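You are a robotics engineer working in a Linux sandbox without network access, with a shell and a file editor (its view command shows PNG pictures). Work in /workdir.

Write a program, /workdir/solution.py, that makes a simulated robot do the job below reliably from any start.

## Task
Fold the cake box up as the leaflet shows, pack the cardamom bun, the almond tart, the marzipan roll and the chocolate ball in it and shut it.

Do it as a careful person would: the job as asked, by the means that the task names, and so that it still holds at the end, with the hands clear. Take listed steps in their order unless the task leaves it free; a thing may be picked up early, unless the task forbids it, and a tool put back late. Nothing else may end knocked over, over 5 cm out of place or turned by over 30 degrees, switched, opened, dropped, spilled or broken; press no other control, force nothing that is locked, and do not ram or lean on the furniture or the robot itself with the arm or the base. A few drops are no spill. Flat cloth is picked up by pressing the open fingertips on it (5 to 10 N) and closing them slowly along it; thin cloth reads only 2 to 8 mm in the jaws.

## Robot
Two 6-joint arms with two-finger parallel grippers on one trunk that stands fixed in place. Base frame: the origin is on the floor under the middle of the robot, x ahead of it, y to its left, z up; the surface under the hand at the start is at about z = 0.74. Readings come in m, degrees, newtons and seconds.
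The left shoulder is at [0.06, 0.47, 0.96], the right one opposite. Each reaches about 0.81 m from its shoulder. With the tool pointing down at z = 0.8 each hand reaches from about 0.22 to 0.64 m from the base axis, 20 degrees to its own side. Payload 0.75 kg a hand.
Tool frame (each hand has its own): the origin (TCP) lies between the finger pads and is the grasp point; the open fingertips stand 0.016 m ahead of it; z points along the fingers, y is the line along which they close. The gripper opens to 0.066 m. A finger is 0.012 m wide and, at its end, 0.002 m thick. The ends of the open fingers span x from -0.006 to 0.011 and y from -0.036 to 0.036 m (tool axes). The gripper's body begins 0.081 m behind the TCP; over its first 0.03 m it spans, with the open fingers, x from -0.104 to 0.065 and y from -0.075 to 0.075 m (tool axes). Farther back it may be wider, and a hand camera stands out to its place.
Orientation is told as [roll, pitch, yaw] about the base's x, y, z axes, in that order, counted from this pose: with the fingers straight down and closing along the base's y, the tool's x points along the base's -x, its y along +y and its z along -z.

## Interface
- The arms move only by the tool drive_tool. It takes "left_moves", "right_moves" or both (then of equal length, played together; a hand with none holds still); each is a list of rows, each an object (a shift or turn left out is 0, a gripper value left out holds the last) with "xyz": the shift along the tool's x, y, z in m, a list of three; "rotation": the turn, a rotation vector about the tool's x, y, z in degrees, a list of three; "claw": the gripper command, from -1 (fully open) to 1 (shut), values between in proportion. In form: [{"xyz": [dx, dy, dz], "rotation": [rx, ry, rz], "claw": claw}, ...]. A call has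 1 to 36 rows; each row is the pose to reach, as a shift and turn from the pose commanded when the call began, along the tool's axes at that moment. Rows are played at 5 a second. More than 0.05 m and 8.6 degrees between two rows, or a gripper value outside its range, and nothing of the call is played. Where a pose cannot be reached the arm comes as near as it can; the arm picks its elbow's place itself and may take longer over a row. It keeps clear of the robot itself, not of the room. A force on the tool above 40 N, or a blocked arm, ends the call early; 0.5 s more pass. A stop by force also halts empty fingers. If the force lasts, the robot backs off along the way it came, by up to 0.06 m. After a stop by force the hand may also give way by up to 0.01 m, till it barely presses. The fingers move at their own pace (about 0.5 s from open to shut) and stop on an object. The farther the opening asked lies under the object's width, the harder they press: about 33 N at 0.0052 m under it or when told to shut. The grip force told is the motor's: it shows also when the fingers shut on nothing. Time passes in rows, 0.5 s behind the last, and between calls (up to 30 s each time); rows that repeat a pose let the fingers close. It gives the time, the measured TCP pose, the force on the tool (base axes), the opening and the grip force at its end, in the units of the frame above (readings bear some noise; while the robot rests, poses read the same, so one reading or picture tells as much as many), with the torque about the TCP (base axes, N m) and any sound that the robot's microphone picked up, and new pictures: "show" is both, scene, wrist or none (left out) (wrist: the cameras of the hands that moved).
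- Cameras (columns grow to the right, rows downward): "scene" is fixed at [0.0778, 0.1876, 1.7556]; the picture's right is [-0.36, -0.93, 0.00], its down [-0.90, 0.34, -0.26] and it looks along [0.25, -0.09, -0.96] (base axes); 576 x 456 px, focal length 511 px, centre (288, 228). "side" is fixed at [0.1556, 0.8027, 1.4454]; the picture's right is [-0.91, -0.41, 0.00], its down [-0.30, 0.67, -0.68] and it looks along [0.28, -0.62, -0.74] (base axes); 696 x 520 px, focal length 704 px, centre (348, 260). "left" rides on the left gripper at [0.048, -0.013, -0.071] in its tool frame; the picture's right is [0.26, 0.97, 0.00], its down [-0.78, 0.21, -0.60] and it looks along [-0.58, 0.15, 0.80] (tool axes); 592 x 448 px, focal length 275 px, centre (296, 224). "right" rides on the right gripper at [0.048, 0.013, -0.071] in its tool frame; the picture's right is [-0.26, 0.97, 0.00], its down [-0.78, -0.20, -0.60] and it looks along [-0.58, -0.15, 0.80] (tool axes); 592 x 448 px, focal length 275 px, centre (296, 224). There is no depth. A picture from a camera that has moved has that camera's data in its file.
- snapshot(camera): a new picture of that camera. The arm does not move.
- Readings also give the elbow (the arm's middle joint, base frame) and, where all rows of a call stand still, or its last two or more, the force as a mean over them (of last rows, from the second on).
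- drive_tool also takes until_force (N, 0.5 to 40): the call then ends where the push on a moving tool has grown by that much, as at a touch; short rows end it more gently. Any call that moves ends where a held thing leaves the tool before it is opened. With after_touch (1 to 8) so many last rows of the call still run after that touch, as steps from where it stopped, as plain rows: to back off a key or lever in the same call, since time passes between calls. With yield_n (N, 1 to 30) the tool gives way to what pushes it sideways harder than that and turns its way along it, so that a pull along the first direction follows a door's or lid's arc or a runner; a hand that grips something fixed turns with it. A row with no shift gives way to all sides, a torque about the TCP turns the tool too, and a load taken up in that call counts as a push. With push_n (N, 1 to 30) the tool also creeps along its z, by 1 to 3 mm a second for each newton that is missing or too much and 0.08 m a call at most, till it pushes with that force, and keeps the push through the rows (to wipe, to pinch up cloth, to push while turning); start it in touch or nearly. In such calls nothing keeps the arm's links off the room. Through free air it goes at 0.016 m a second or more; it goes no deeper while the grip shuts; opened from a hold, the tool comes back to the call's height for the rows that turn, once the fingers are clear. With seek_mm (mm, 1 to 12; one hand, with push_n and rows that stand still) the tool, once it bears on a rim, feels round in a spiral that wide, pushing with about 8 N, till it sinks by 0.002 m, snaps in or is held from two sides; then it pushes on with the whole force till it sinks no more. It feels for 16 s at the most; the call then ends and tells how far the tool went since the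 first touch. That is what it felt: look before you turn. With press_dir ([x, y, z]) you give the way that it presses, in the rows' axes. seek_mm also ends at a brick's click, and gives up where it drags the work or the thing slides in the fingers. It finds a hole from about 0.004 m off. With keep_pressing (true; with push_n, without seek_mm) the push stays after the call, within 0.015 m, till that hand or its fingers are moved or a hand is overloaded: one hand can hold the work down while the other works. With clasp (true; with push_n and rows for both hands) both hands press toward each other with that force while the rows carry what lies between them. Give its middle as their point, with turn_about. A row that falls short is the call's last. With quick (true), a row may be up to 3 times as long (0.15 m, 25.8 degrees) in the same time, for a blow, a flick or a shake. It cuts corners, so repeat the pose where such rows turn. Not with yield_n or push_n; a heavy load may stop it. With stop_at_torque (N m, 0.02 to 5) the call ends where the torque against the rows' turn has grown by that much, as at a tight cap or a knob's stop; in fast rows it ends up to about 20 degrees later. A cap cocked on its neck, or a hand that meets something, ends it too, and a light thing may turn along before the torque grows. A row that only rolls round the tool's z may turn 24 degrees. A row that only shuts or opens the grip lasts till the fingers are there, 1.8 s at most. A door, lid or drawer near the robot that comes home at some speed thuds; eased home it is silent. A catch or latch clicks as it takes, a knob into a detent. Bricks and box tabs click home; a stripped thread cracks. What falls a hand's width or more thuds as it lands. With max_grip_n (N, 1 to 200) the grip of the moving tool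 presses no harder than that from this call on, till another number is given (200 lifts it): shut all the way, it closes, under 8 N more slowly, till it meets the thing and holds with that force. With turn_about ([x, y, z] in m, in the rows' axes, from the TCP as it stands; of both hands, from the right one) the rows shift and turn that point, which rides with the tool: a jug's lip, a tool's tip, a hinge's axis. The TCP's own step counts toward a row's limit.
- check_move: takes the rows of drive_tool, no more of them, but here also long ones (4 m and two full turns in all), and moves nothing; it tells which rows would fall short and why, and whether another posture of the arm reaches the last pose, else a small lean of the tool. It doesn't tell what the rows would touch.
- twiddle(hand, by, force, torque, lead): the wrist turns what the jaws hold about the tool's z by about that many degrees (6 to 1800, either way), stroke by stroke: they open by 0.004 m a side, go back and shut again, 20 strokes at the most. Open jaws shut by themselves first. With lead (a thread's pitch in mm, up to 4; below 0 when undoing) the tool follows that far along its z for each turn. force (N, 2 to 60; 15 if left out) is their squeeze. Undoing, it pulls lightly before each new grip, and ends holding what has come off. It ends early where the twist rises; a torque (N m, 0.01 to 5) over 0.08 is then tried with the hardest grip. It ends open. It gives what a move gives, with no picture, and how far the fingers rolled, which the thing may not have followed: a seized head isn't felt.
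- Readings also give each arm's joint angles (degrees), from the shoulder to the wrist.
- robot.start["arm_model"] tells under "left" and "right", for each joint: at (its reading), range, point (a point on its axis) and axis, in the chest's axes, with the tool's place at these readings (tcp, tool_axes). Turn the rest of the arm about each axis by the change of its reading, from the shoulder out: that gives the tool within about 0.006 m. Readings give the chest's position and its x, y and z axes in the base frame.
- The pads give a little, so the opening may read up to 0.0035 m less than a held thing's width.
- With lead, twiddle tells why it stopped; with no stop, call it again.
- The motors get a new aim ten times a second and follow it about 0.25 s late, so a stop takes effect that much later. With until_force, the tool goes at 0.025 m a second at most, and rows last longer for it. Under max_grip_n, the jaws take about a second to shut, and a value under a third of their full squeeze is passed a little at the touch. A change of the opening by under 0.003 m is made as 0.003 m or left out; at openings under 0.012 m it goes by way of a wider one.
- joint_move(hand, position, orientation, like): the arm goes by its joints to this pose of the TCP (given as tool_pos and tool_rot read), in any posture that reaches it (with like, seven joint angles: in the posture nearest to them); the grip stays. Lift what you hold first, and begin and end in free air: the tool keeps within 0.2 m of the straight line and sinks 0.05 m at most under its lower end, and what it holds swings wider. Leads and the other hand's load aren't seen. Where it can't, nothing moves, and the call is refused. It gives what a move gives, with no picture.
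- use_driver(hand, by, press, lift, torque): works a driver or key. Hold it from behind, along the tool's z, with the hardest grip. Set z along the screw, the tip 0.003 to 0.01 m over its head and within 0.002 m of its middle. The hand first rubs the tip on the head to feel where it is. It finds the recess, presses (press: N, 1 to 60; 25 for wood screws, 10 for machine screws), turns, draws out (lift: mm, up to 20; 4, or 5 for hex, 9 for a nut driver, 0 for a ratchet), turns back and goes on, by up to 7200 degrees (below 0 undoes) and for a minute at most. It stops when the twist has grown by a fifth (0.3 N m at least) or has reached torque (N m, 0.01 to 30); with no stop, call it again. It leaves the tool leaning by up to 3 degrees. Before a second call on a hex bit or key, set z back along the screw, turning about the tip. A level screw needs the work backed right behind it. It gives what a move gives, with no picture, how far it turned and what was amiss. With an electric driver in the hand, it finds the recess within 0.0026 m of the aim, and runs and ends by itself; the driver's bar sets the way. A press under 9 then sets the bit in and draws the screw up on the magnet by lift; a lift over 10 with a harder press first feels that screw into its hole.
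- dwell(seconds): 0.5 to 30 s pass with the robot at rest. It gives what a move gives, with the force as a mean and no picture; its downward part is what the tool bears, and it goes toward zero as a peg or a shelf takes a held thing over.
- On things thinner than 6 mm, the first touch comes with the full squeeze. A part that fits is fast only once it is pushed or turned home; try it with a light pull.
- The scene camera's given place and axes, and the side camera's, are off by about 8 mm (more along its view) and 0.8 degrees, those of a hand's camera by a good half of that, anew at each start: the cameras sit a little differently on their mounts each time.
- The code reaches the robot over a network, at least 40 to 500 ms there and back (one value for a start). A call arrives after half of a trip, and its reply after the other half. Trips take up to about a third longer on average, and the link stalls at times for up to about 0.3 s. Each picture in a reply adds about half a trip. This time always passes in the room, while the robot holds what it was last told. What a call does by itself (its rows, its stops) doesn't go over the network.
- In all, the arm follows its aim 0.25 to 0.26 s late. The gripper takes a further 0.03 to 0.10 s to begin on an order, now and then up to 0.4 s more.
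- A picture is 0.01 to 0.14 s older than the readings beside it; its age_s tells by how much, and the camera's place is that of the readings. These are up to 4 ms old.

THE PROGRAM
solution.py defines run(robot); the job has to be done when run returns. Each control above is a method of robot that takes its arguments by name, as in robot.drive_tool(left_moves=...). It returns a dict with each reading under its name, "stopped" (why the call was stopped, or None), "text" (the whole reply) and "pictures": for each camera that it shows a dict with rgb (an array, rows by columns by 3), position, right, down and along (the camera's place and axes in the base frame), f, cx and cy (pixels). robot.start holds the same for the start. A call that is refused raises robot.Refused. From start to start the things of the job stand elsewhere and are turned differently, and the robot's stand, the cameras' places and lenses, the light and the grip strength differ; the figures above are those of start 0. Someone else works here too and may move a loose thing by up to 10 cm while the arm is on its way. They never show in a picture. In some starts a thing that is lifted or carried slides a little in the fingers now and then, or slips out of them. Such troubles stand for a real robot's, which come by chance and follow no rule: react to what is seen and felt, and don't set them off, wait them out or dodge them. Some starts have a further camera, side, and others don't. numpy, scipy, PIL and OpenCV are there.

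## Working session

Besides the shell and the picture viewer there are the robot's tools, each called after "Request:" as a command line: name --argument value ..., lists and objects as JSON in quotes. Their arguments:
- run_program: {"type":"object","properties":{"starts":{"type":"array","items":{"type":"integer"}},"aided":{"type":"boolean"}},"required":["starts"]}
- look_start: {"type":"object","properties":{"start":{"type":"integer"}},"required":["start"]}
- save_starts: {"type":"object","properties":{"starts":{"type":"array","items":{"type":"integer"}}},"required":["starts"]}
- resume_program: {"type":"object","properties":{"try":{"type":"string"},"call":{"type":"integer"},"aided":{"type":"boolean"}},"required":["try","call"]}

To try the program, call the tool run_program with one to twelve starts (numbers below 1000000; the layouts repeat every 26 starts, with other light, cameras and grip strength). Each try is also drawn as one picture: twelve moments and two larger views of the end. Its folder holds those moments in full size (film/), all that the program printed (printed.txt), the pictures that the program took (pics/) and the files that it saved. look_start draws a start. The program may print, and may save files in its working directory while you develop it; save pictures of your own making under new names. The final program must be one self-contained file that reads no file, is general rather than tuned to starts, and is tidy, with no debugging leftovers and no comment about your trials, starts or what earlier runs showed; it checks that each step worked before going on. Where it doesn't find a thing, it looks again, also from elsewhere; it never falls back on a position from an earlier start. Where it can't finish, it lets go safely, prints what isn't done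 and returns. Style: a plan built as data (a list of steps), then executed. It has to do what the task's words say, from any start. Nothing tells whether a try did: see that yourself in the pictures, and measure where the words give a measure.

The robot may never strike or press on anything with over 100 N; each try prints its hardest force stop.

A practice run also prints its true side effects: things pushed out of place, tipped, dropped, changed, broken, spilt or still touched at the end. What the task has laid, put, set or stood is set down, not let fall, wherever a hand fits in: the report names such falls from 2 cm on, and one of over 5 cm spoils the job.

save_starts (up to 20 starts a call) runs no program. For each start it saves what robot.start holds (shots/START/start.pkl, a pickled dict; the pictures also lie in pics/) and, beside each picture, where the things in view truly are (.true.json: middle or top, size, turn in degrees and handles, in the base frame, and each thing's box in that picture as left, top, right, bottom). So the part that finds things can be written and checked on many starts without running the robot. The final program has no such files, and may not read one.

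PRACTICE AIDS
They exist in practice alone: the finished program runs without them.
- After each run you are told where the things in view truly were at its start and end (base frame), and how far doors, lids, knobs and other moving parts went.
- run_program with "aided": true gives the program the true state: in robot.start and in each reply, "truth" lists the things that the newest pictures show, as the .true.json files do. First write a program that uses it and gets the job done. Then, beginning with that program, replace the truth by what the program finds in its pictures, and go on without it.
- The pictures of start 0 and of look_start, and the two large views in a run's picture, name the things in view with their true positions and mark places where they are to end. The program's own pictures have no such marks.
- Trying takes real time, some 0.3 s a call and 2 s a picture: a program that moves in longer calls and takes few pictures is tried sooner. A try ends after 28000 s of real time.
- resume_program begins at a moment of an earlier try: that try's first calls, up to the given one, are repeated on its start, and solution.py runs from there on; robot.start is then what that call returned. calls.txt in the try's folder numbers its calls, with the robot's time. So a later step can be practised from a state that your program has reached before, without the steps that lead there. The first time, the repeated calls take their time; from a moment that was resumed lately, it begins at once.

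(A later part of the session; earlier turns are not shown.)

```bash
cd /workdir; cat dev/ctl.py; cat dev/cal0.py; cat mk.sh mk2.sh lgs.sh
```

```text
import copy
DATA=[]
LOG=open('log.txt','w')
def log(*a): print(*a,file=LOG,flush=True)
def claw(w): return float(np.clip(1-2*w/0.066,-1,1))
BAND=np.radians([0.17,1.1,0.45,0.25,0.4,0.3])
KP=np.array([43,215,215,10.4,37,10.4])
class Arm:
    push=np.zeros(3)
    def __init__(s,h,r):
        s.h=h; s.read(r); s.q=s.qm.copy(); s.lag=np.zeros(6); s.bias=np.zeros(6); s.cmd=fk(h,s.q); s.moved=np.zeros(6); s.x=np.zeros(18); s.des=s.tip(s.q)
    def tip(s,q):
        p,R=fk(s.h,q+dqof(s.x,q)); return p+R@TIP,R
    def read(s,r):
        h=s.h; s.p=np.array(r[h+'_tool_pos']); s.R=rpy2R(r[h+'_tool_rot']); q=qread(h,r); q2=ik(h,s.p,s.R,q)
        q=q2 if q2 is not None and np.abs(q2-q).max()<0.004 else q
        s.sl=np.clip(getattr(s,'sl',0)+(q-getattr(s,'qm',q))/np.radians(.12),-1,1); s.qm=q
        s.F=np.array(r[h+'_ft_force']); s.T=np.array(r.get(h+'_ft_torque',[0,0,0])); s.w=r[h+'_width']; s.gf=r[h+'_finger_force']
    def toq(s,p,R):
        q=ik(s.h,p-R@TIP,R,s.q)
        if q is not None: q=q-dqof(s.x,q)
        if q is None or (q<QLO).any() or (q>QHI).any(): raise ValueError(f'{s.h} out of reach {p} {None if q is None else np.degrees(q)}')
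        return q
    def step(s,p,R,F=None,off=0):
        q=s.toq(p,R); d=q-s.q; s.moved+=np.abs(d); s.lag=np.clip(s.lag+4*d,-BAND,BAND); s.q=q; s.des=(p,R)
        ff=0 if F is None else fk(s.h,q,True).T@np.r_[F,np.cross(R@(TIP+[0,off,0]),F)]/KP
        s.push=np.zeros(3) if F is None else F
        k=np.ones(6); k[1]=max(.55,1+min(0,s.push[2])/28)
        return fk(s.h,np.clip(q+s.lag*k-s.bias+ff,QLO,QHI))
class Bot:
    def __init__(s, robot):
        s.r=robot; s.arm={h:Arm(h,robot.start) for h in SH}; s.truth={}; s.take(robot.start); s.n=0; s.shots=[]; s.c,s.B=s.frame()
    def take(s,r):
        s.last=r
        for a in s.arm.values():
            if 'left_tool_pos' in r: a.read(r)
        for t in r.get('truth') or []: s.truth[t['name']]=t
        if r.get('truth') and r.get('pictures'): s.fresh={t['name']:t for t in r['truth']}
    def poses(s,h,way,vel,w):
        "way points: (p,R,grip,F,off): p is the place of the point `off` along tool y from the tips' middle"
        p,R=s.arm[h].des; out=[]; F=s.arm[h].push
        for q in way:
            p1,R1=np.array(q[0],float),q[1]; g=q[2] if len(q)>2 else None; F1=np.array(q[3],float) if len(q)>3 and q[3] is not None else np.zeros(3); off=q[4] if len(q)>4 else 0
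            d=rvec(R.T@R1); p=p+R[:,1]*off
            n=max(1,int(np.ceil(max(np.linalg.norm(p1-p)/vel,np.linalg.norm(d)/w)-1e-6)))
            for i in range(1,n+1): Ri=R@rv(d*i/n); out.append((p+(p1-p)*i/n-Ri[:,1]*off,Ri,g,F+(F1-F)*i/n,off))
            p,R,F=p1-R1[:,1]*off,R1,F1
        return out
    def go(s,left=None,right=None,vel=0.025,w=5,show='none',hold=0,free=False,tag='',**kw):
        old={h:copy.deepcopy(a.__dict__) for h,a in s.arm.items()}; n0=s.n
        try: return s.go_(left,right,vel,w,show,hold,free,tag,**kw)
        except ValueError:
            if s.n<=n0+1:
                for h,a in s.arm.items(): a.__dict__=old[h]
            raise
    def go_(s,left,right,vel,w,show,hold,free,tag,**kw):
        P={h:s.poses(h,wy,vel,w) for h,wy in (('left',left),('right',right)) if wy}
        n=max(len(v) for v in P.values())+hold
        for h in P:
            P[h]+= [P[h][-1]]*(n-len(P[h])); a=s.arm[h]; a.moved[:]=0
            a.off=P[h][-1][4]; P[h]=[a.step(p,R,F,o)+(g,) for p,R,g,F,o in P[h]]
        def fill():
          while True:
            bad=None; prev={h:s.arm[h].cmd+(None,) for h in P}
            for i in range(len(P[h])):
                if any(np.linalg.norm(P[k][i][0]-prev[k][0])>0.049 or np.linalg.norm(rvec(prev[k][1].T@P[k][i][1]))>8.4 for k in P): bad=i; break
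                prev={k:P[k][i] for k in P}
            if bad is None: break
            for k in P:
                (p0,Ra,g0),(p1,Rb,g1)=prev[k],P[k][bad]; P[k].insert(bad,((p0+p1)/2,Ra@rv(rvec(Ra.T@Rb)/2),g1))
        h=list(P)[0]; again=0
        while P[h]:
            fill(); n=len(P[h]); a={}; j=1
            while j<min(n,36) and all(np.linalg.norm(rvec(s.arm[k].cmd[1].T@P[k][j][1]))<150 for k in P): j+=1
            for k in P:
                p0,Rc=s.arm[k].cmd; rr=[]
                for p,R,g in P[k][:j]:
                    row={'xyz':(Rc.T@(p-p0)).tolist(),'rotation':rvec(Rc.T@R).tolist()}
                    if g is not None: row['claw']=claw(g)
                    rr.append(row)
                a[k+'_moves']=rr
            t=s.r.check_move(**a)['text']; s.n+=1
            if 'short' in t: raise ValueError(tag+' '+t[:300])
            if show!='none' and j>=n: a['show']=show
            r=s.r.drive_tool(**a,**kw); s.take(r); s.n+=1; s.keep(r)
            for k in P: s.arm[k].cmd=P[k][j-1][:2]
            extra=[l for l in r['text'].split('\n') if not l.startswith(('left','right','time_s','chest','stops so far','stopped in row')) or 'short' in l]
            if extra: log('TEXT',extra)
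            if r['stopped']:
                log('STOP',r['stopped'][:60])
                for k in P: s.arm[k].cmd=fk(k,s.arm[k].qm)
                if 'held' in r['stopped'] and again<3: again+=1; j=min(j,int(r['stopped'].split()[3]))-1
                else:
                    for k in P: a=s.arm[k]; a.q=a.qm.copy(); a.lag[:]=0; a.bias[:]=0; a.des=a.tip(a.q); a.push=np.zeros(3)
                    break
            for k in P: P[k]=P[k][j:]
        for h in P:
            a=s.arm[h]; p,R=a.tip(a.qm)
            log(s.n,tag,h[0],r['time_s'],np.round(s.B.T@(p+R[:,1]*np.sign(a.off)*a.w/2-s.c)*1000,1),'e',np.round(s.B.T@(p-a.des[0])*1000,1),np.round(s.B.T@rvec(R@a.des[1].T),1),'F',np.round(s.B.T@a.F),'w',a.w,a.gf)
            DATA.append(dict(h=h,tag=tag,qc=ik(h,*a.cmd,a.qm),qm=a.qm,q=a.q,F=a.F,T=a.T,lag=a.lag.copy(),push=a.push,moved=a.moved.copy(),stop=r['stopped'],w=a.w,gf=a.gf,x=a.x))
            if free: a.bias+=np.where(a.moved>BAND,0.4,0)*(a.qm-a.q)
        return r
    def keep(s,r):
        for c,p in (r.get('pictures') or {}).items():
            s.shots.append(dict(p,cam=c,n=s.n,q={h:a.qm for h,a in s.arm.items()},lag={h:a.lag.copy() for h,a in s.arm.items()},w={h:a.w for h,a in s.arm.items()},truth=dict(s.truth)))
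    def snap(s,*cs):
        for c in cs: r=s.r.snapshot(camera=c); s.take(r); s.n+=1; s.keep(r)
        return r['pictures'][c]
    def frame(s):
        T=s.fresh; flat=lambda *ns: all(abs(s.ang(n))<2.5 for n in ns); A=[];P=[];D=[]
        K={'right side':(91.4,0,-90),'left side':(-91.4,0,90),'front wall':(0,-76.5,180),'back wall':(0,76.6,0)}
        if flat('front wall'): K['wall top']=(0,-129.7,180)
        if flat('back wall'): K['lid']=(0,130,0)
        if flat('back wall','lid'): K.update({'right lid wing':(86.3,201.5,-90),'left lid wing':(-86.3,201.5,90),'lid flap':(0,273,0)})
        if 'cake box' in T: A.append(0); P.append(complex(*T['cake box']['centre'][:2])); D.append(np.exp(1j*np.radians(T['cake box']['yaw'])))
        for k,(x,y,a) in K.items():
            t=T.get('cake box '+k)
            if t: A.append(complex(x,y)/1000); P.append(complex(*t['pivot'][:2])); D.append(complex(*t['axis'][:2])*np.exp(-1j*np.radians(a)))
        if not A: return s.c,s.B
        A=np.array(A);P=np.array(P); r=((P-P.mean())*np.conj(A-A.mean())).sum()+np.mean(D)*.015; r/=abs(r); c=P.mean()-r*A.mean()
        return np.array([c.real,c.imag,0.74]),Rz(np.angle(r))
    def angles(s):
        log('  ANG',s.n,{''.join(w[0] for w in n[9:].split()):t['now'] for n,t in s.truth.items() if 'now' in t and abs(t['now'])>1.4}, np.round(s.frame()[0][:2]*1000),round(rvec(s.frame()[1])[2],1),s.truth['cake box']['tilt'] or '')
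    def dump(s): pickle.dump(s.shots,open('shots.pkl','wb'))
    def W(s,x,y,z): return s.c+s.B@np.array([x,y,z])/1000
    def O(s,z,y): return s.B@axes(z,y)
    def jgo(s,show='none',**goal):
        way={}; Q={h:(s.arm[h].q.copy(),s.arm[h].toq(*g[:2])) for h,g in goal.items()}
        n=int(max(np.abs(b-a).max() for a,b in Q.values())/0.08)+1
        for h,(a,b) in Q.items(): way[h]=[s.arm[h].tip(a+(b-a)*i/n)+tuple(goal[h][2:]) for i in range(1,n+1)]
        return s.go(**way,free=True,hold=1,vel=0.04,w=7.5,show=show)
    def sync(s,h,up=0.02):
        a=s.arm[h]; p=a.p+[0,0,up]; R=a.R; r=s.r.joint_move(hand=h,position=p.tolist(),orientation=Rot.from_matrix(R@R0.T).as_euler('xyz',degrees=True).tolist()); s.take(r); s.n+=1
        a.cmd=(p,R); a.q=ik(h,p,R,a.qm); a.lag[:]=0; a.bias[:]=0; a.des=a.tip(a.q); a.push=np.zeros(3); log('SYNC',a.p-p)
    def dwell(s,t): s.take(s.r.dwell(seconds=t)); s.n+=1
    def ang(s,n): return s.truth.get('cake box '+n,{'now':0})['now']
    def refit(s,*cs):
        if cs: s.snap(*cs)
        s.c,s.B=s.frame(); s.angles(); s.save(str(s.n),True)
    def save(s,name,q=False):
        pickle.dump(dict(arm={h:a.__dict__ for h,a in s.arm.items()},truth=s.truth,n=s.n,c=s.c,B=s.B),open(name+'.ck','wb')); q or log('CHECKPOINT',name,s.n)
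def load(robot,f):
    d=pickle.load(open('/workdir/runs/'+f+'.ck','rb')); b=Bot.__new__(Bot); b.r=robot; b.shots=[]; b.arm={}
    for h,v in d.pop('arm').items(): b.arm[h]=Arm.__new__(Arm); b.arm[h].__dict__=v
    b.__dict__.update(d); b.fresh=b.truth; return b
def lean(az,a,spin):
    "tool leaning by a toward azimuth az (the way it points); spin = heading of tool y"
    return rv(a*np.array([np.sin(np.radians(az)),-np.cos(np.radians(az)),0]))@rv([0,0,spin-90])@R0
def prefix(robot):
    b=Bot(robot); W=b.W; B=b.B
    park={'left':(np.array([0.30,0.42,0.98]),R0),'right':(np.array([0.30,-0.35,0.98]),R0)}
    b.jgo(**park); b.snap('scene','side')
    for p,R in [(W(50,150,130),lean(0,0,0)),(W(60,60,110),lean(-90,30,30)),(W(60,-60,100),lean(-60,20,90)),(W(20,60,110),lean(180,25,90)),(W(-40,120,130),lean(180,15,170)),(W(40,200,130),lean(90,15,140))]:
        b.jgo(left=(p,B@R,0.066),show='wrist')
    b.jgo(left=park['left'])
    for p,R in [(W(60,-120,130),lean(90,15,90)),(W(60,-20,100),lean(70,40,130)),(W(0,-30,110),lean(110,30,180)),(W(20,-80,90),lean(90,35,60)),(W(-20,-160,110),lean(90,5,170))]:
        b.jgo(right=(p,B@R,0.066),show='wrist')
    for h,a in b.arm.items(): a.x=calibrate(h,[p for p in b.shots if p['cam']==h],b.c,b.B); a.des=a.tip(a.q)
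    b.save('cal'); return b

def at(p,R,side,w):
    "tool tip-centre when the finger on `side` (+-1 along tool y) has its tip at p"
    return p-R[:,1]*side*w/2
MO={'left':np.array([48.15,-12.66,-70.75])/1000,'right':np.array([48.15,12.66,-70.75])/1000}
MR={h:Rot.from_matrix(np.array([[0.256*s,0.9667,0],[-0.7755,0.2054*s,-0.597],[-0.5771,0.1528*s,0.8023]]).T).as_matrix() for h,s in (('left',1),('right',-1))}
TIP=np.array([0.0032,0,0.016])
def fmodel(w):
    P=[];Q=[]
    for sg in (1,-1):
        for a,d,n in (((8.14,2.12,16),(7.35,14.7,-35),14),((8.14,0,16),(-9.8,0,0),5),((-1.66,0,16),(-12.25,3.5,-35),14)):
            for u in np.linspace(.12 if n>5 else .2,1 if n>5 else .8,n): P.append((np.array(a)+np.array(d)*u+[0,w*500,0])*[1,sg,1]); Q.append(np.array(d)*[1,sg,1])
    return np.array(P)/1000,np.array(Q)/1000
def mount(h,x): return MO[h]+x[:3],cv2.Rodrigues(np.array(x[3:6]))[0]@MR[h]
def ffind(p,o,R,P,Q,w,rng):
    V=cv2.GaussianBlur(p['rgb'].astype('f4').mean(2),(0,0),.6)
    uv=project(p,o,R,P); t=project(p,o,R,P+Q*.01)-uv; n=np.c_[t[:,1],-t[:,0]]; n/=np.linalg.norm(n,axis=1)[:,None]
    c=project(p,o,R,np.c_[0*P[:,0]+.002,np.sign(P[:,1])*(w/2+.003),0*P[:,0]+.002]); n*=np.sign(((uv-c)*n).sum(1))[:,None]
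    s=np.arange(-rng-1,rng+1.01,.5); pr=np.nan_to_num(look(V,uv[:,None]+n[:,None]*s[None,:,None])); d=pr[:,2:]-pr[:,:-2]; s=s[1:-1]
    k=(d*(pr[:,:-2]<130)).argmax(1); i=np.arange(len(k)); kk=np.clip(k[:,None]+np.arange(-3,4),0,len(s)-1); ww=np.maximum(d[i[:,None],kk],0)**2; off=(ww*s[kk]).sum(1)/(ww.sum(1)+1e-9)
    return uv+n*off[:,None],n,d[i,k]>15
def fitmount(h,S):
    x=np.zeros(6); sg=np.array([.004,.003,.006,.007,.007,.007]); P,Q=fmodel(0.066)
    for r in (24,10,4,2):
        M=[ffind(p,*mount(h,x),P,Q,0.066,r) for p in S]
        x=least_squares(lambda y: np.concatenate([y/sg*.5]+[((project(p,*mount(h,y),P[ok])-uv[ok])*n[ok]).sum(1) for p,(uv,n,ok) in zip(S,M)]),x,loss='soft_l1',f_scale=.5,x_scale=sg).x
    return x
def grav(q):
    A=Rz(q[0]); e=A@Ry(q[1])@[0.05955,0,0.3]; F=A@Ry(q[1]+q[2]-np.pi/2); w=e+F[:,0]*LF; G=F@Rx(q[3]); H=G@Ry(q[4])
    m=0.96*0.1*H[:,0]; m3=m+0.96*(w-e)+0.135*F[:,0]; m2=m3+(1.69+.55)*e
    return -9.81*np.array([0]+[v[1]*a[0]-v[0]*a[1] for v,a in ((m2,A[:,1]),(m3,A[:,1]),(m,F[:,0]),(m,G[:,1]))]+[0])
def dqof(x,q): return x[6:12]+x[12:18]*grav(q)
def camera(p,x):
    h=p['cam']; q=p['q'][h]; tp,tR=fk(h,q+dqof(x,q)); o,R=mount(h,x); return tp+tR@o,tR@R
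def calibrate(h,S,c,B):
    seg=segments(); P,N=pts(seg,*samples(seg)); P=P@B.T+c; N=N@B.T
    xm=fitmount(h,S); sg=np.r_[[.0005]*3,[.003]*3,.02,.02,.02,.03,.04,.06,1e-6,.001,.001,.006,.006,1e-6]; x0=np.r_[xm,np.zeros(12)]; E=[]
    for p in S:
        prep(p); o,R=camera(p,x0); p2=dict(p,position=o,right=R[:,0],down=R[:,1],along=R[:,2]); tp,tR=fk(h,p['q'][h]); piv=tp+tR@TIP
        y,_,_,_,_,sd=fitcam(p2,P,N,piv,(0.005,0.045)); E.append(moved(o,R,y,piv)+(sd,))
    def f0(y):
        r=[(y-x0)/sg]
        for p,(o1,R1,sd) in zip(S,E):
            o,R=camera(p,y); r.append(np.r_[(o-o1)/(sd[:3].max()+.003),np.radians(rvec(R@R1.T))/(sd[3:].max()+.006)])
        return np.concatenate(r)
    x=least_squares(f0,x0,loss='soft_l1',x_scale=sg).x
    for r in (8,4,3):
        M=[find(p,*camera(p,x),P,N,r) for p in S]
        res=least_squares(lambda y: np.concatenate([(y-x0)/sg]+[((project(p,*camera(p,y),P[ok])-uv[ok])*n[ok]).sum(1)*.3 for p,(uv,n,ok) in zip(S,M)]),x,loss='soft_l1',f_scale=.3,x_scale=sg,max_nfev=12); x=res.x
    log('CAL',h,np.round(x[:3]*1e3,1),np.round((x-x0)[:3]*1e3,1),np.round(np.degrees(x[3:]),2),np.mean(np.abs(res.fun[18:]))/.3,[m[2].sum() for m in M])
    return x
cat dev/kin.py dev/vis0.py dev/cal0.py dev/ctl.py dev/prim.py dev/$1.py > solution.py
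python3 dev/dry.py 2>&1 | tail -${2:-8}
cd /workdir; cat dev/kin.py dev/vis0.py dev/cal0.py dev/ctl.py dev/prim.py dev/prim2.py dev/prim3.py dev/prim4.py dev/prim5.py dev/prim6.py $(for a in "$@"; do echo dev/$a.py; done) > solution.py; python3 -m py_compile solution.py
# ./lgs.sh nruns width [pattern]: the '---' lines of the last nruns runs
for d in $(ls -d /workdir/runs/* | tail -$1); do echo "## $(basename $d)"; grep -E -- "${3:-^---|^STOP|^CAL}" $d/log.txt | sed -E "s/ +/ /g; s/'//g; s/\[ /[/g; s/\. / /g; s/\.\]/]/g; s/STOP stopped in row/STOP/" | cut -c1-$2; done
```

```bash
cd /workdir; cat dev/prim.py
```

```text
def cs(a): return np.cos(np.radians(a)),np.sin(np.radians(a))
class Flap:
    def __init__(s,b,name,x,y,az,L,spin,h='left'):
        s.b=b; s.h=h; s.name=name; s.H=np.array([x,y,1.5]); s.az=az; s.u=np.r_[cs(az),0]; s.L=L; s.spin=spin; s.sg=1 if cs(az-spin)[0]>0 else -1
    def ang(s): return round(s.b.ang(s.name)+(s.b.ang('wall top') if s.name=='inner wall' else 0),1)
    def at(s,d,z): return s.b.W(*(s.H+s.u*d+[0,0,z-1.5]))
    def on(s,a,r): c,n=cs(a); return s.at(r*c,1.5+r*n)
    def O(s,a): return s.b.B@lean(s.az,a,s.spin)
    def F(s,d,z): return s.b.B@(s.u*d+[0,0,z])
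def drag(b,goal,yaw,N=20,h='left',pt=(20,0),spin=0):
    W=b.W; R=b.B@lean(0,0,spin); p=W(*pt,3); F=np.array([0,0,-N])
    b.jgo(**{h:(p+[0,0,.08],R,0.066)}); b.go(**{h:[(p+[0,0,.01],R)]},free=True,hold=1)
    b.go(**{h:[(p,R),(p,R,None,F)]},vel=.004,hold=1)
    b.c=np.array([*goal,0.74]); b.B=rv([0,0,yaw]); R1=b.B@lean(0,0,spin); p1=W(*pt,3); u=unit(p1-p)*N*.21
    b.go(**{h:[(p,R,None,F+u),(p1,R1,None,F+u)]},vel=.012,w=3,hold=3,tag='drag')
    b.go(**{h:[(p1,R1,None,F),(p1,R1),(p1+[0,0,.09],R1)]},hold=1); b.refit('scene')
def seat(b,f,N,d,th=-3.0,w=.066):
    R=f.O(th); p=f.at(d,3); F=f.F(0,-N); o=-f.sg*w/2
    b.jgo(**{f.h:(p+[0,0,.07]-R[:,1]*o,R,w)})
    b.go(**{f.h:[(p+[0,0,.01],R,None,None,o)]},free=True,hold=1)
    b.go(**{f.h:[(p,R,None,None,o),(p,R,None,F,o)]},vel=.004,hold=1)
def stroke(b,f,rows,N,pull,**kw):
    "rows: (d of inner tip, lean, true width mm, asked width mm)"
    way=[]; s=unit((f.at(0,0)-SH[f.h])*[1,1,0])@b.B@f.u
    for d,th,w,g in rows: R=f.O(th); way.append((f.at(d,3),R,None if g is None else g/1000,f.F(-pull,-N*np.interp(th,[8,25],[.92+.08*s,.8+.2*s])),-f.sg*w/2000))
    return b.go(**{f.h:way},vel=.04,w=8.01,**kw)
def IW(b): return Flap(b,'inner wall',0,-129.7,-90,58.3,90)
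def LF_(b): return Flap(b,'lid flap',0,273,90,45.3,90)
def RW(b): return Flap(b,'right lid wing',86.3,200,0,46.1,0)
def LW(b): return Flap(b,'left lid wing',-86.3,200,180,46.1,0)
def RS(b): return Flap(b,'right side',91.4,0,0,53.5,0)
def LS(b): return Flap(b,'left side',-91.4,0,180,53.5,0)
def press(b,h,p,R,w,N):
    b.jgo(**{h:(p+[0,0,.07],R,w)}); b.go(**{h:[(p+[0,0,.01],R)]},free=True,hold=1)
    b.go(**{h:[(p,R),(p,R,None,[0,0,-N])]},vel=.004,hold=1,tag='press')
def unpress(b,h,up=.08):
    p,R=b.arm[h].des; b.go(**{h:[(p,R),(p+[0,0,up],R)]},hold=1)
def slide(b,h,goal,yaw,N=12):
    p,R=b.arm[h].des; B=rv([0,0,yaw]); c=np.array([*goal,.74]); p1=c+B@b.B.T@(p-b.c); R1=B@b.B.T@R; F=np.array([0,0,-N]); u=unit(p1-p)*N*.2
    b.go(**{h:[(p,R,None,F+u),(p1,R1,None,F+u),(p1,R1,None,F)]},vel=.012,w=3,hold=2,tag='slide'); b.refit('scene')

def ramp(a,b,n): return np.linspace(a,b,n+1)[1:]
def tilt(b,f):
    a=b.arm[f.h]; p,R=a.tip(a.qm); return np.degrees(np.arcsin(R[2,1]*f.sg))

def st(b,f):
    a=b.arm[f.h]; p,R=a.tip(a.qm); pi=p-R[:,1]*f.sg*a.w/2
    return f'{a.w*1000:.1f}/{a.gf:.0f} z{(pi[2]-.74)*1000:.1f} t{tilt(b,f):.1f} F{a.F[2]:.0f}'
class quiet:
    def __enter__(s): global log; s.l=log; log=lambda *a:s.l(*a) if a[0] in('STOP','---','TEXT') else None
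    def __exit__(s,*a): global log; log=s.l
def level(b,f,N,d,w,drop):
    want=-np.degrees(drop/(f.L-d)); a0=want; seat(b,f,N,d,a0,w/1000)
    for i in range(4):
        e=want-tilt(b,f)
        if abs(e)<.3: break
        a0+=np.clip(e*1.2,-1.5,1.5); stroke(b,f,[(d,a0,w,None)],N,0,hold=1)
    return a0
def leave(b,f,d,th,w,N):
    ws=np.linspace(w,66,max(3,int(th/7)+2))[1:]
    stroke(b,f,[(d,th,ws[0],ws[0])]+[(d,a,x,x) for a,x in zip(ramp(th,0,len(ws)),ws)],N*.6,0,max_grip_n=200)
    p,R=b.arm[f.h].des; b.go(**{f.h:[(p,R),(p+[0,0,.07],R)]},show='wrist',hold=1); b.refit('scene')
def first(b,f,N=24,G=12,top=48,d=-1):
    A=b.arm[f.h]; L=f.L; w=min(66,L-d+7); w1=L-d
    a0=level(b,f,15,d,w,2.4)
    stroke(b,f,[(d,a0,w,0),(d,a0,(w+w1)/2,0),(d,a0,w1,0)],15,0,hold=5,max_grip_n=G); w=A.w*1000; o=[st(b,f)]
    for n in (12,10,8):
        if A.w*1000<L-2.2: break
        stroke(b,f,[(d,a0,w,None)],n,0,hold=2); o+=[f'{A.w*1000:.1f}']
    stroke(b,f,[(d,a0-.5,w,None)],N,0,hold=1); a0-=.5
    for i in range(4):
        if tilt(b,f)<-np.degrees(2.5/w1) or A.w*1000<L-5: break
        a0-=.7; stroke(b,f,[(d,a0,w,None)],N,0,hold=1)
    o+=[i,st(b,f)]; w=A.w*1000
    for a,c in ((a0,20),(20,top)):
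        stroke(b,f,[(d,x,w,None) for x in ramp(a,c,16 if a<0 else 10)],N,0,hold=1,show='wrist'); o+=['|',st(b,f),f.ang()]
        if A.gf<2: break
    leave(b,f,d,c,A.w*1000,N); log('---',f.name,*o,'=>',f.ang(),np.round(b.c[:2]*1000)); return f.ang()>8
def again(b,f,N=24,G=8,top=46,Dm=22,wait=3):
    A=b.arm[f.h]; L=f.L; rho=f.ang(); D=min(Dm,61-L*cs(rho)[0],rho*.6); seat(b,f,N,-D,0)
    w=D+L*cs(rho)[0]; stroke(b,f,[(-D,0,x,0) for x in ramp(66,w,3)],N,0,hold=4,max_grip_n=G,show='wrist'); o=[round(D),st(b,f),f.ang()]
    e=np.sqrt(max(0,L*L-(A.w*1000-D+1)**2))
    def wid(t): c,s=cs(t); return D*c+np.sqrt(max(4,L*L-(e+D*s)**2))
    for a,c in ((0,top/2),(top/2,top)):
        stroke(b,f,[(-D,t,wid(t),None) for t in ramp(a,c,8)],N,0,hold=2,show='wrist'); o+=['|',round(wid(c)),st(b,f),f.ang()]
    stroke(b,f,[(-D,top,A.w*1000,None)],N,0,hold=wait*5,show='wrist'); o+=['|',st(b,f),f.ang()]
    leave(b,f,-D,top,A.w*1000,N); log('---','  ',*o,'=>',f.ang(),np.round(b.c[:2]*1000))
def crease(b,f,goal=68):
    with quiet():
        for i in range(6):
            if f.ang()>8 or first(b,f): break
        for i in range(4):
            if 8<f.ang()<goal: again(b,f,wait=6 if f.ang()>40 else 2)

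def carry(b,goal,yaw,sx=1,h='left',y=0,spin=0):
    a=b.ang('right side' if sx>0 else 'left side'); R=b.B@lean(0,0,spin); p=b.W(sx*(91.4+45/np.tan(np.radians(a))),y,22); up=np.array([0,0,.06])
    b.jgo(**{h:(p+up,R,.04)}); b.go(**{h:[(p,R)]},free=True,hold=1,vel=.015)
    b.go(**{h:[(p,R,0)]},hold=4,max_grip_n=20)
    b.c=np.array([*goal,0.74]); b.B=rv([0,0,yaw]); R=b.B@lean(0,0,spin); p=b.W(sx*91.4,y,23)
    b.go(**{h:[(p,R)]},vel=.015,w=4,hold=1,tag='carry')
    b.go(**{h:[(p,R,.04),(p,R),(p+up,R)]},hold=1,max_grip_n=200,vel=.015); b.refit('scene')
def ear(b,sx,sy,a1=158,R=44,N=22,h='left',wait=2,r=28,lift=7):
    name=('right' if sx>0 else 'left')+(' back' if sy>0 else ' front')+' ear'; A=b.arm[h]; side=name.split()[0]+' side'
    a0=max(0,b.ang(name)); out=50*cs(b.ang(side))[0]
    u=lambda a: np.array([-sx*cs(a)[1],sy*cs(a)[0]]); O=np.array([sx*91.4,sy*73.3]); P=O+R*u(a1)
    hd=lambda v: np.degrees(np.arctan2(v[1],v[0])); sl=hd(u(a0-80))
    path=[]; aa=np.linspace(a0,a1-7,15)
    for a in aa:
        C=O+np.interp(a,[a0,a1],[r,R])*u(a)+(3+max(0,out*cs(a)[0])*.5)*u(a-90); v=C-P; path.append((hd(v),min(66,np.linalg.norm(v))))
    S=np.degrees(np.unwrap(np.radians([sl]+[p[0] for p in path]))); Wd=[66]+[p[1] for p in path]
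    def pose(s,w,flip,z=3,F=None,a=0):
        d=np.array(cs(s)); k=np.array([sx*np.interp(a,[35,90],[-7,6]),0]); v=k-d*(k@d)+lift*d
        return (b.W(*P,z),b.B@lean(hd(v),np.linalg.norm(v),s+180*flip),w/1000,F,(-1 if flip==0 else 1)*w/2000)
    def cost(flip):
        try: q=np.unwrap([A.toq(*pose(s,0,flip)[:2])[5] for s in S]); return abs(q).max()
        except ValueError: return 9
    flip=min((0,1),key=cost); F=[0,0,-N]
    p,Rr,_,_,o=pose(sl,66,flip,85,a=a0); b.jgo(**{h:(p-Rr[:,1]*o,Rr,.066)})
    b.go(**{h:[pose(sl,66,flip,12,a=a0)]},free=True,hold=1,vel=.02); b.go(**{h:[pose(sl,66,flip,a=a0),pose(sl,66,flip,F=F,a=a0)]},vel=.004,hold=1,show='wrist'); o=[flip,b.ang(name)]
    rows=[pose(s,w,flip,F=F,a=a) for s,w,a in zip(S[1:],Wd[1:],aa)]
    for k in (rows[:3],rows[3:9],rows[9:]):
        b.go(**{h:k},w=8,show='wrist',hold=wait*5 if k[-1] is rows[-1] else 0); o+=['|',round(b.ang(name)),round(b.ang(side)),f'{A.w*1000:.0f}/{A.gf:.0f} F{A.F[2]:.0f} y{rvec(b.frame()[1])[2]:.0f}']
    k=int(np.argmin(np.abs(aa-.52*a1))); s=S[1+k]; w=min(66,Wd[1+k]+12)
    b.go(**{h:[pose(a,x,flip,F=F,a=99) for a,x in zip(ramp(S[-1],s,6),ramp(Wd[-1],w,6))]+[pose(s,w,flip,a=99),pose(s,w,flip,85,a=99)]},w=8,vel=.02,hold=1); b.refit('scene')
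    log('---',b.n,name,*o,'=>',b.ang(name),b.ang(side),np.round(b.c[:2]*1000),round(rvec(b.B)[2]))

def FW(b): return Flap(b,'front wall',0,-76.5,-90,61,90)
def front(b,f,N=22,G=12,top=44,d=5):
    A=b.arm[f.h]; seat(b,f,N,d,-1); w=f.L-d
    stroke(b,f,[(d,-1,x,0) for x in ramp(66,w,3)],N,0,hold=5,max_grip_n=G,show='wrist'); o=[st(b,f)]
    for a,c in ((-1,20),(20,top)):
        stroke(b,f,[(d,x,w,None) for x in ramp(a,c,8)],N,0,hold=1,show='wrist'); o+=['|',st(b,f),f.ang()]
    leave(b,f,d,c,A.w*1000,N); log('---',b.n,f.name,*o,'=>',f.ang(),np.round(b.c[:2]*1000))

def tell(b,tag,h='right'):
    A=b.arm[h]; p,R=A.tip(A.qm); c,B=b.frame()
    log('---',b.n,tag,*[round(b.ang(n)) for n in ('front wall','wall top','inner wall')],'|',*[round(b.ang(n)) for n in ('right side','left side','right front ear','left front ear')],'|',np.round(B.T@(p-c)*1000),f'{A.w*1000:.1f}/{A.gf:.0f}',np.round(B.T@A.F),'box',np.round(c[:2]*1000),round(rvec(B)[2]),b.truth['cake box']['tilt'] or '')
def anchor(b,N=24):
    press(b,'left',b.W(0,45,3),b.B@lean(-90,30,90),0,N)
def roll(b,upto=9):
    f=Flap(b,'front wall',0,-76.5,-90,61,90,'right'); A=b.arm['right']
    def row(u,z,lam,w,Fu=0,Fz=0,g=None): return (f.at(u,z),f.O(-lam),(w if g is None else g)/1000,f.F(Fu,Fz),f.sg*w/2000)
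    if b.ang('front wall')<10:
        e=np.array([60,0])+38*np.array(cs(b.ang('inner wall')+b.ang('wall top')))
        def held(a,w,up=0): u,z=Rz(np.radians(a))[:2,:2]@e; return (f.at(u,z+1.5+up),f.O(a/7),w/1000)
        b.jgo(right=held(0,34,60)); b.go(right=[held(0,34)],free=True,hold=1,vel=.015)
        b.go(right=[held(0,0)],hold=5,max_grip_n=8,show='wrist'); tell(b,'gripped')
        b.go(right=[held(a,0)+([0,0,3],) for a in (8,16,24,32,40,48)],vel=.007,hold=5,show='wrist'); tell(b,'lift')
        b.go(right=[held(35,0),held(25,0),held(25,40),held(25,40),held(25,40,40)],vel=.015,hold=1,show='wrist',max_grip_n=200); tell(b,'back')
    p,R,_,_,o=row(72,85,40,66); b.go(right=[(p-R[:,1]*o+[0,0,.01],R,.066),row(72,12,40,66)],vel=.03,w=8,free=True)
    b.go(right=[row(58,6,40,66)],free=True,hold=1,vel=.015,show='wrist'); tell(b,'landed')
    arc=lambda a: row(40*cs(a)[0]+2*cs(a)[1],1.5+40*cs(a)[1]-2*cs(a)[0],40,66,-a/30*cs(a)[1],a/30*cs(a)[0])
    b.go(right=[row(44,10,40,66)]+[arc(a) for a in (30,45,60)],vel=.008,hold=1,show='wrist'); tell(b,'arc60')
    b.go(right=[arc(a) for a in (75,85)],vel=.008,hold=2,show='wrist'); tell(b,'arc85')
    b.save('raised'); U=5
    for tag,rows,kw in (('unlean',[row(U,41,l,w,-2,z) for l,w,z in ((33,55,0),(26,46,-1),(18,44,-3),(9,42,-5),(0,40,-6))],{}),
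        ('down1',[row(U-1,z,0,w,0,-8) for z,w in ((33,39),(25,37))],{}),
        ('down2',[row(U-1,z,0,w,0,-10) for z,w in ((18,34),(12,30))],{}),
        ('close1',[row(3,10,0,w,0,-6) for w in (26,22)],dict(max_grip_n=15)),
        ('close2',[row(3,9,0,w,0,-6) for w in (18,14)],dict(max_grip_n=20)),
        ('squeeze',[row(2,8,0,10,0,-6,g=0)],dict(max_grip_n=200)),
        ('pull',[row(2,8,0,10,0,-18,g=0)],{})):
        r=b.go(right=rows,vel=.008,hold=4,show='wrist',**kw); tell(b,tag)
        if r['stopped'] and 'held' not in r['stopped']: return
    b.save('squeezed')
    b.go(right=[row(4,12,0,16),row(8,12,0,26),row(12,14,0,40)],hold=3,show='wrist',max_grip_n=200); tell(b,'open')
    b.save('opened')

def roll2(b,x0=0):
    f=Flap(b,'front wall',x0,-76.5,-90,61,90,'right'); A=b.arm['right']
    def row(u,z,lam,w,Fu=0,Fz=0,g=None): return (f.at(u,z),f.O(-lam),(w if g is None else g)/1000,f.F(Fu,Fz),-f.sg*w/2000)
    e=60+51.6*cs(b.ang('inner wall')+b.ang('wall top'))[0]
    b.jgo(right=row(e+40,90,30,0)[:3]); b.go(right=[row(e+16,30,30,0),row(e+6,5,30,0)],free=True,hold=1,vel=.015)
    arc=lambda a,lam,w: row(95*cs(a)[0],1.5+95*cs(a)[1],lam,w,-2*cs(a)[1],2*cs(a)[0])
    over=lambda a,lam,w: row(-4+40*cs(a)[0],57+40*cs(a)[1],lam,w,-4*cs(a)[1],4*cs(a)[0])
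    steps=[('under',[row(e-11,5,30,0)],{}),('arc45',[arc(a,30,0) for a in (10,20,32,45)],{}),('arc90',[arc(a,30,0) for a in (57,69,80,90)],{}),
        ('over135',[over(a,l,w) for a,l,w in ((105,25,10),(120,20,20),(135,15,30))],{}),
        ('over180',[over(a,l,w) for a,l,w in ((150,10,40),(165,5,48),(180,0,50))],{}),
        ('down0',[row(u,z,0,w,0,-6) for u,z,w in ((-42,48,48),(-38,40,43))],{}),
        ('down1',[row(u,z,0,w,0,-8) for u,z,w in ((-35,33,39),(-33,25,37))],{}),
        ('down2',[row(u,z,0,w,0,-10) for u,z,w in ((-30,18,34),(-26,12,30))],{}),
        ('close1',[row(3-w,10,0,w,0,-6) for w in (26,22)],dict(max_grip_n=15)),
        ('close2',[row(3-w,9,0,w,0,-4) for w in (18,14)],dict(max_grip_n=20)),
        ('squeeze',[row(-8,8,0,10,0,-2,g=0)],dict(max_grip_n=200))]
    for tag,rows,kw in steps:
        r=b.go(right=rows,vel=.01,hold=3,show='wrist',**kw); tell(b,tag)
        if r['stopped'] and 'held' not in r['stopped']: return
    b.save('squeezed')
    b.go(right=[row(-12,10,0,16),row(-16,12,0,24)],hold=3,show='wrist',max_grip_n=200); tell(b,'open')
    b.save('opened')

def roll3(b,x0=0,ell=36):
    f=Flap(b,'front wall',x0,-76.5,-90,61,90,'right'); A=b.arm['right']; V=lambda a: np.array(cs(a))
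    def row(u,z,lam,w,Fu=0,Fz=0,g=None): return (f.at(u,z),f.O(-lam),(w if g is None else g)/1000,f.F(Fu,Fz),-f.sg*w/2000)
    def cfg(h0,rel,lam,w=None,F=4):
        h1=max(min(10,(rel-22)/2),rel-117); psi=h0+rel; H1=53.2*V(h0)+[0,1.5]; H2=H1+6.7*V(h0+h1)
        p=H2+ell*V(psi)+(1.5+(52-ell)*np.tan(np.radians(np.clip(113-lam-psi,0,40))))*V(psi-90)+([2,0] if psi<200 else [0,0])
        if w is None: j=V(-lam); n=V(h0-90); w=max((H1+2*n-p)@j,(2-(p-[0,1.5])@n)/(j@n))
        return row(*p,lam,w,*(F*V(min(psi+90,h0+185))))
    e=60+51.6*cs(b.ang('inner wall')+b.ang('wall top'))[0]
    b.jgo(right=row(e+40,90,30,0)[:3]); b.go(right=[row(e+16,30,30,0),row(e+6,6,30,0)],free=True,hold=1,vel=.015)
    steps=[('h25',[row(e-9,6,30,0),cfg(5,38,30,0,2),cfg(25,48,30,0,3)],{}),('h62',[cfg(45,52,30,0,3),cfg(62,56,30,25,3)],{}),
        ('r92',[cfg(72,64,30,50,3),cfg(76,78,28,48,3),cfg(78,92,25,None,3)],{}),
        ('r120',[cfg(79,105,20,None,3),cfg(80,120,15)],dict(max_grip_n=12)),('r150',[cfg(81,135,10,F=6),cfg(82,150,5,F=8)],{}),
        ('r165',[cfg(84,158,2,F=8),cfg(86,165,0,F=8)],{}),
        ('squeeze',[cfg(88,172,0),row(-8,24,0,9,0,-3,g=0)],dict(max_grip_n=14)),
        ('drag',[row(-8,22,0,9,0,-22,g=0),row(-8,6,0,9,0,-24,g=0)],{})]
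    for tag,rows,kw in steps:
        r=b.go(right=rows,vel=.008 if tag!='drag' else .003,hold=4,show='wrist',**kw); tell(b,tag); b.save(str(b.n),True)
        if r['stopped'] and 'held' not in r['stopped'] or b.ang('front wall')<3: return
    b.go(right=[row(-8,10,0,9,g=0),row(-12,10,0,16),row(-16,10,0,24)],hold=3,show='wrist',max_grip_n=200); tell(b,'open')
    b.save('opened')

def fold(b,f,goal=155,D=38,N=24,G=20,top=45,wait=10):
    A=b.arm[f.h]; seat(b,f,N,-D,0); w=D*cs(goal)[1]/cs(goal-top)[1]
    stroke(b,f,[(-D,t,66,None) for t in ramp(0,top,8)],N,0)
    stroke(b,f,[(-D,top,x,x) for x in ramp(66,w,12)],N,0,hold=3,max_grip_n=G,show='wrist'); o=[goal,round(w,1),st(b,f),f.ang()]
    b.dwell(min(30,wait))
    if wait>30: b.dwell(wait-30)
    b.snap('left'); sd=f.name.split()[0]; o+=['|',f.ang(),b.ang(sd+' front ear'),b.ang(sd+' back ear')]
    stroke(b,f,[(-D,top,x,x) for x in ramp(w,66,6)]+[(-D,t,66,None) for t in ramp(top,0,6)],N*.7,0,max_grip_n=200)
    p,R=A.des; b.go(**{f.h:[(p,R),(p+[0,0,.08],R)]},show='wrist',hold=1); b.refit('scene')
    log('---','  fold',*o,'=>',f.ang(),b.ang(sd+' front ear'),b.ang(sd+' back ear'),np.round(b.c[:2]*1000))
def first2(b,f,N=26,G=9,top=46,d=-3):
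    A=b.arm[f.h]; L=f.L; w=min(66,L-d+7); w1=L-d; HH=lambda: (b.ang('wall top'),b.ang('inner wall'))
    a0=level(b,f,15,d,w,2.4)
    stroke(b,f,[(d,a0,w,None)],N,0,hold=1)
    for i in range(3):
        if tilt(b,f)<-np.degrees(2.3/w1): break
        a0-=.7; stroke(b,f,[(d,a0,w,None)],N,0,hold=1)
    stroke(b,f,[(d,a0,w,0),(d,a0,(w+w1)/2,0),(d,a0,w1,0)],N,0,hold=5,max_grip_n=G); w=A.w*1000; o=[st(b,f)]
    for a,c in ((a0,18),(18,30),(30,top)):
        stroke(b,f,[(d,x,w,None) for x in ramp(a,c,14 if a<0 else 5)],N,0,hold=1,show='wrist'); o+=['|',st(b,f),*HH()]
        if A.gf<2 or A.w<.03: break
    leave(b,f,d,c,A.w*1000,N); log('---','first2',*o,'=>',*HH(),np.round(b.c[:2]*1000)); return f.ang()>8
def prefixL(robot):
    b=Bot(robot); W=b.W; B=b.B
    b.jgo(left=(np.array([0.30,0.42,0.98]),R0),right=(np.array([0.30,-0.35,0.98]),R0)); b.snap('scene')
    for p,R in [(W(30,150,130),lean(0,0,0)),(W(40,60,110),lean(-90,30,30)),(W(40,-60,100),lean(-60,20,90)),(W(0,60,110),lean(180,25,90)),(W(-40,120,130),lean(180,15,170)),(W(20,200,130),lean(90,15,140))]:
        try: b.jgo(left=(p,B@R,0.066),show='wrist')
        except ValueError as e: log('skip',str(e)[:80])
    a=b.arm['left']; a.x=calibrate('left',[p for p in b.shots if p['cam']=='left'],b.c,b.B); a.des=a.tip(a.q); return b
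def first3(b,f,N,G,D,extra,stops=(1,7,13,19,30,44)):
    A=b.arm[f.h]; L=f.L; w=min(66,L+D+6); w1=L+D; a0=-2.; n=N*.8; seat(b,f,n,-D,a0,w/1000)
    def trim(a,w,tol=2):
        nonlocal n
        for i in range(3):
            e=N-A.F[2]
            if abs(e)<tol: break
            n=np.clip(n+np.clip(e,-8,8),5,45); stroke(b,f,[(-D,a,w,None)],n,0,hold=1)
    trim(a0,w); T=[tilt(b,f)]
    for i in range(6):
        a0-=.8; stroke(b,f,[(-D,a0,w,None)],n,0,hold=1); T.append(tilt(b,f))
        if T[-1]<-1.9 and T[-2]-T[-1]<.3: break
    a0+=.8-extra; stroke(b,f,[(-D,a0,w,None)],n,0,hold=1); trim(a0,w)
    stroke(b,f,[(-D,a0,w,0),(-D,a0,(w+w1)/2,0),(-D,a0,w1,0)],n,0,hold=6,max_grip_n=G)
    o=[f'n{n:.0f} a{a0:.1f} T{T[-1]:.1f} {A.w*1000-w1:.1f}/{A.gf:.0f} t{tilt(b,f):.1f} F{A.F[2]:.0f}']; w=A.w*1000; a=a0
    for c in stops:
        if A.gf<2 or A.w*1000<w1-D-7: break
        stroke(b,f,[(-D,x,w,None) for x in ramp(a,c,8)],n,0,hold=1,show='wrist' if c>1 else 'none'); a=c
        o+=[f'|{A.w*1000-w1:.1f}/{A.gf:.0f} F{A.F[2]:.0f} t{tilt(b,f):.0f}'+(f' {f.ang()-tilt(b,f):.1f}' if c>1 else '')]; w=A.w*1000
        n=np.clip(n+np.clip((N-A.F[2])*.5,-4,4),5,45)
    leave(b,f,-D,max(a,1),max(A.w*1000,20),n); log('---',''.join(k[0] for k in f.name.split()),N,G,D,*o,'=>',f.ang(),b.ang('wall top') if 'inner' in f.name else ''); return f.ang()>8
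def first4(b,f,N=25,G=10,D=4,stops=(10,21,32)):
    A=b.arm[f.h]; L=f.L; w=min(66,L+D+5); w1=L+D; a=-1.; n=10; seat(b,f,n,-D,a,w/1000)
    drop=lambda: -np.radians(tilt(b,f))*w; tq=lambda: A.T@A.R[:,0]*f.sg
    T0=None; o=[]
    for i in range(16):
        e=N-A.F[2]; ready=abs(e)<4
        if ready and T0 is None and a<-1.2: T0=tq()
        if T0 is not None: o.append(f'{drop():.1f}:{tq()-T0:.2f}')
        if T0 is not None and (abs(tq()-T0)>.35 and drop()>1.9 or drop()>2.9) and e<6: break
        n=np.clip(n+np.clip(e*.9,-6,6),3,40)
        if e<8: a-=np.clip((2.2-drop())*.6,.25,.6)
        if stroke(b,f,[(-D,a,w,None)],n,0,hold=1)['stopped']: n=8
    o=[f'n{n:.0f} a{a:.1f} T{T0 or 0:.1f}']+o[-3:]
    stroke(b,f,[(-D,a,w,w1-5),(-D,a,(w+w1)/2,w1-5),(-D,a,w1,w1-5)],n,0,hold=6,max_grip_n=G)
    o+=[f'| {A.w*1000-w1:.1f}/{A.gf:.0f} {drop():.1f} F{A.F[2]:.0f}']; w=A.w*1000
    for c in stops:
        if A.gf<3: break
        stroke(b,f,[(-D,x,w,None) for x in ramp(a,c,12 if a<0 else 7)],n,0,hold=1,show='wrist'); a=c
        o+=[f'|{A.w*1000-w1:.1f}/{A.gf:.0f} F{A.F[2]:.0f} {f.ang()-tilt(b,f):.1f}']; w=A.w*1000
        n=np.clip(n+np.clip((N-A.F[2])*.5,-4,4),3,40)
    leave(b,f,-D,max(a,1),A.w*1000,n); log('---',''.join(k[0] for k in f.name.split()),G,*o,'=>',f.ang(),b.ang('wall top') if 'inner' in f.name else ''); return f.ang()>7
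def away(b,h='left'):
    p,R=b.arm[h].des; b.go(**{h:[(p,R,.066),(p+[0,0,.08],R)]},max_grip_n=200); b.refit('scene')
```

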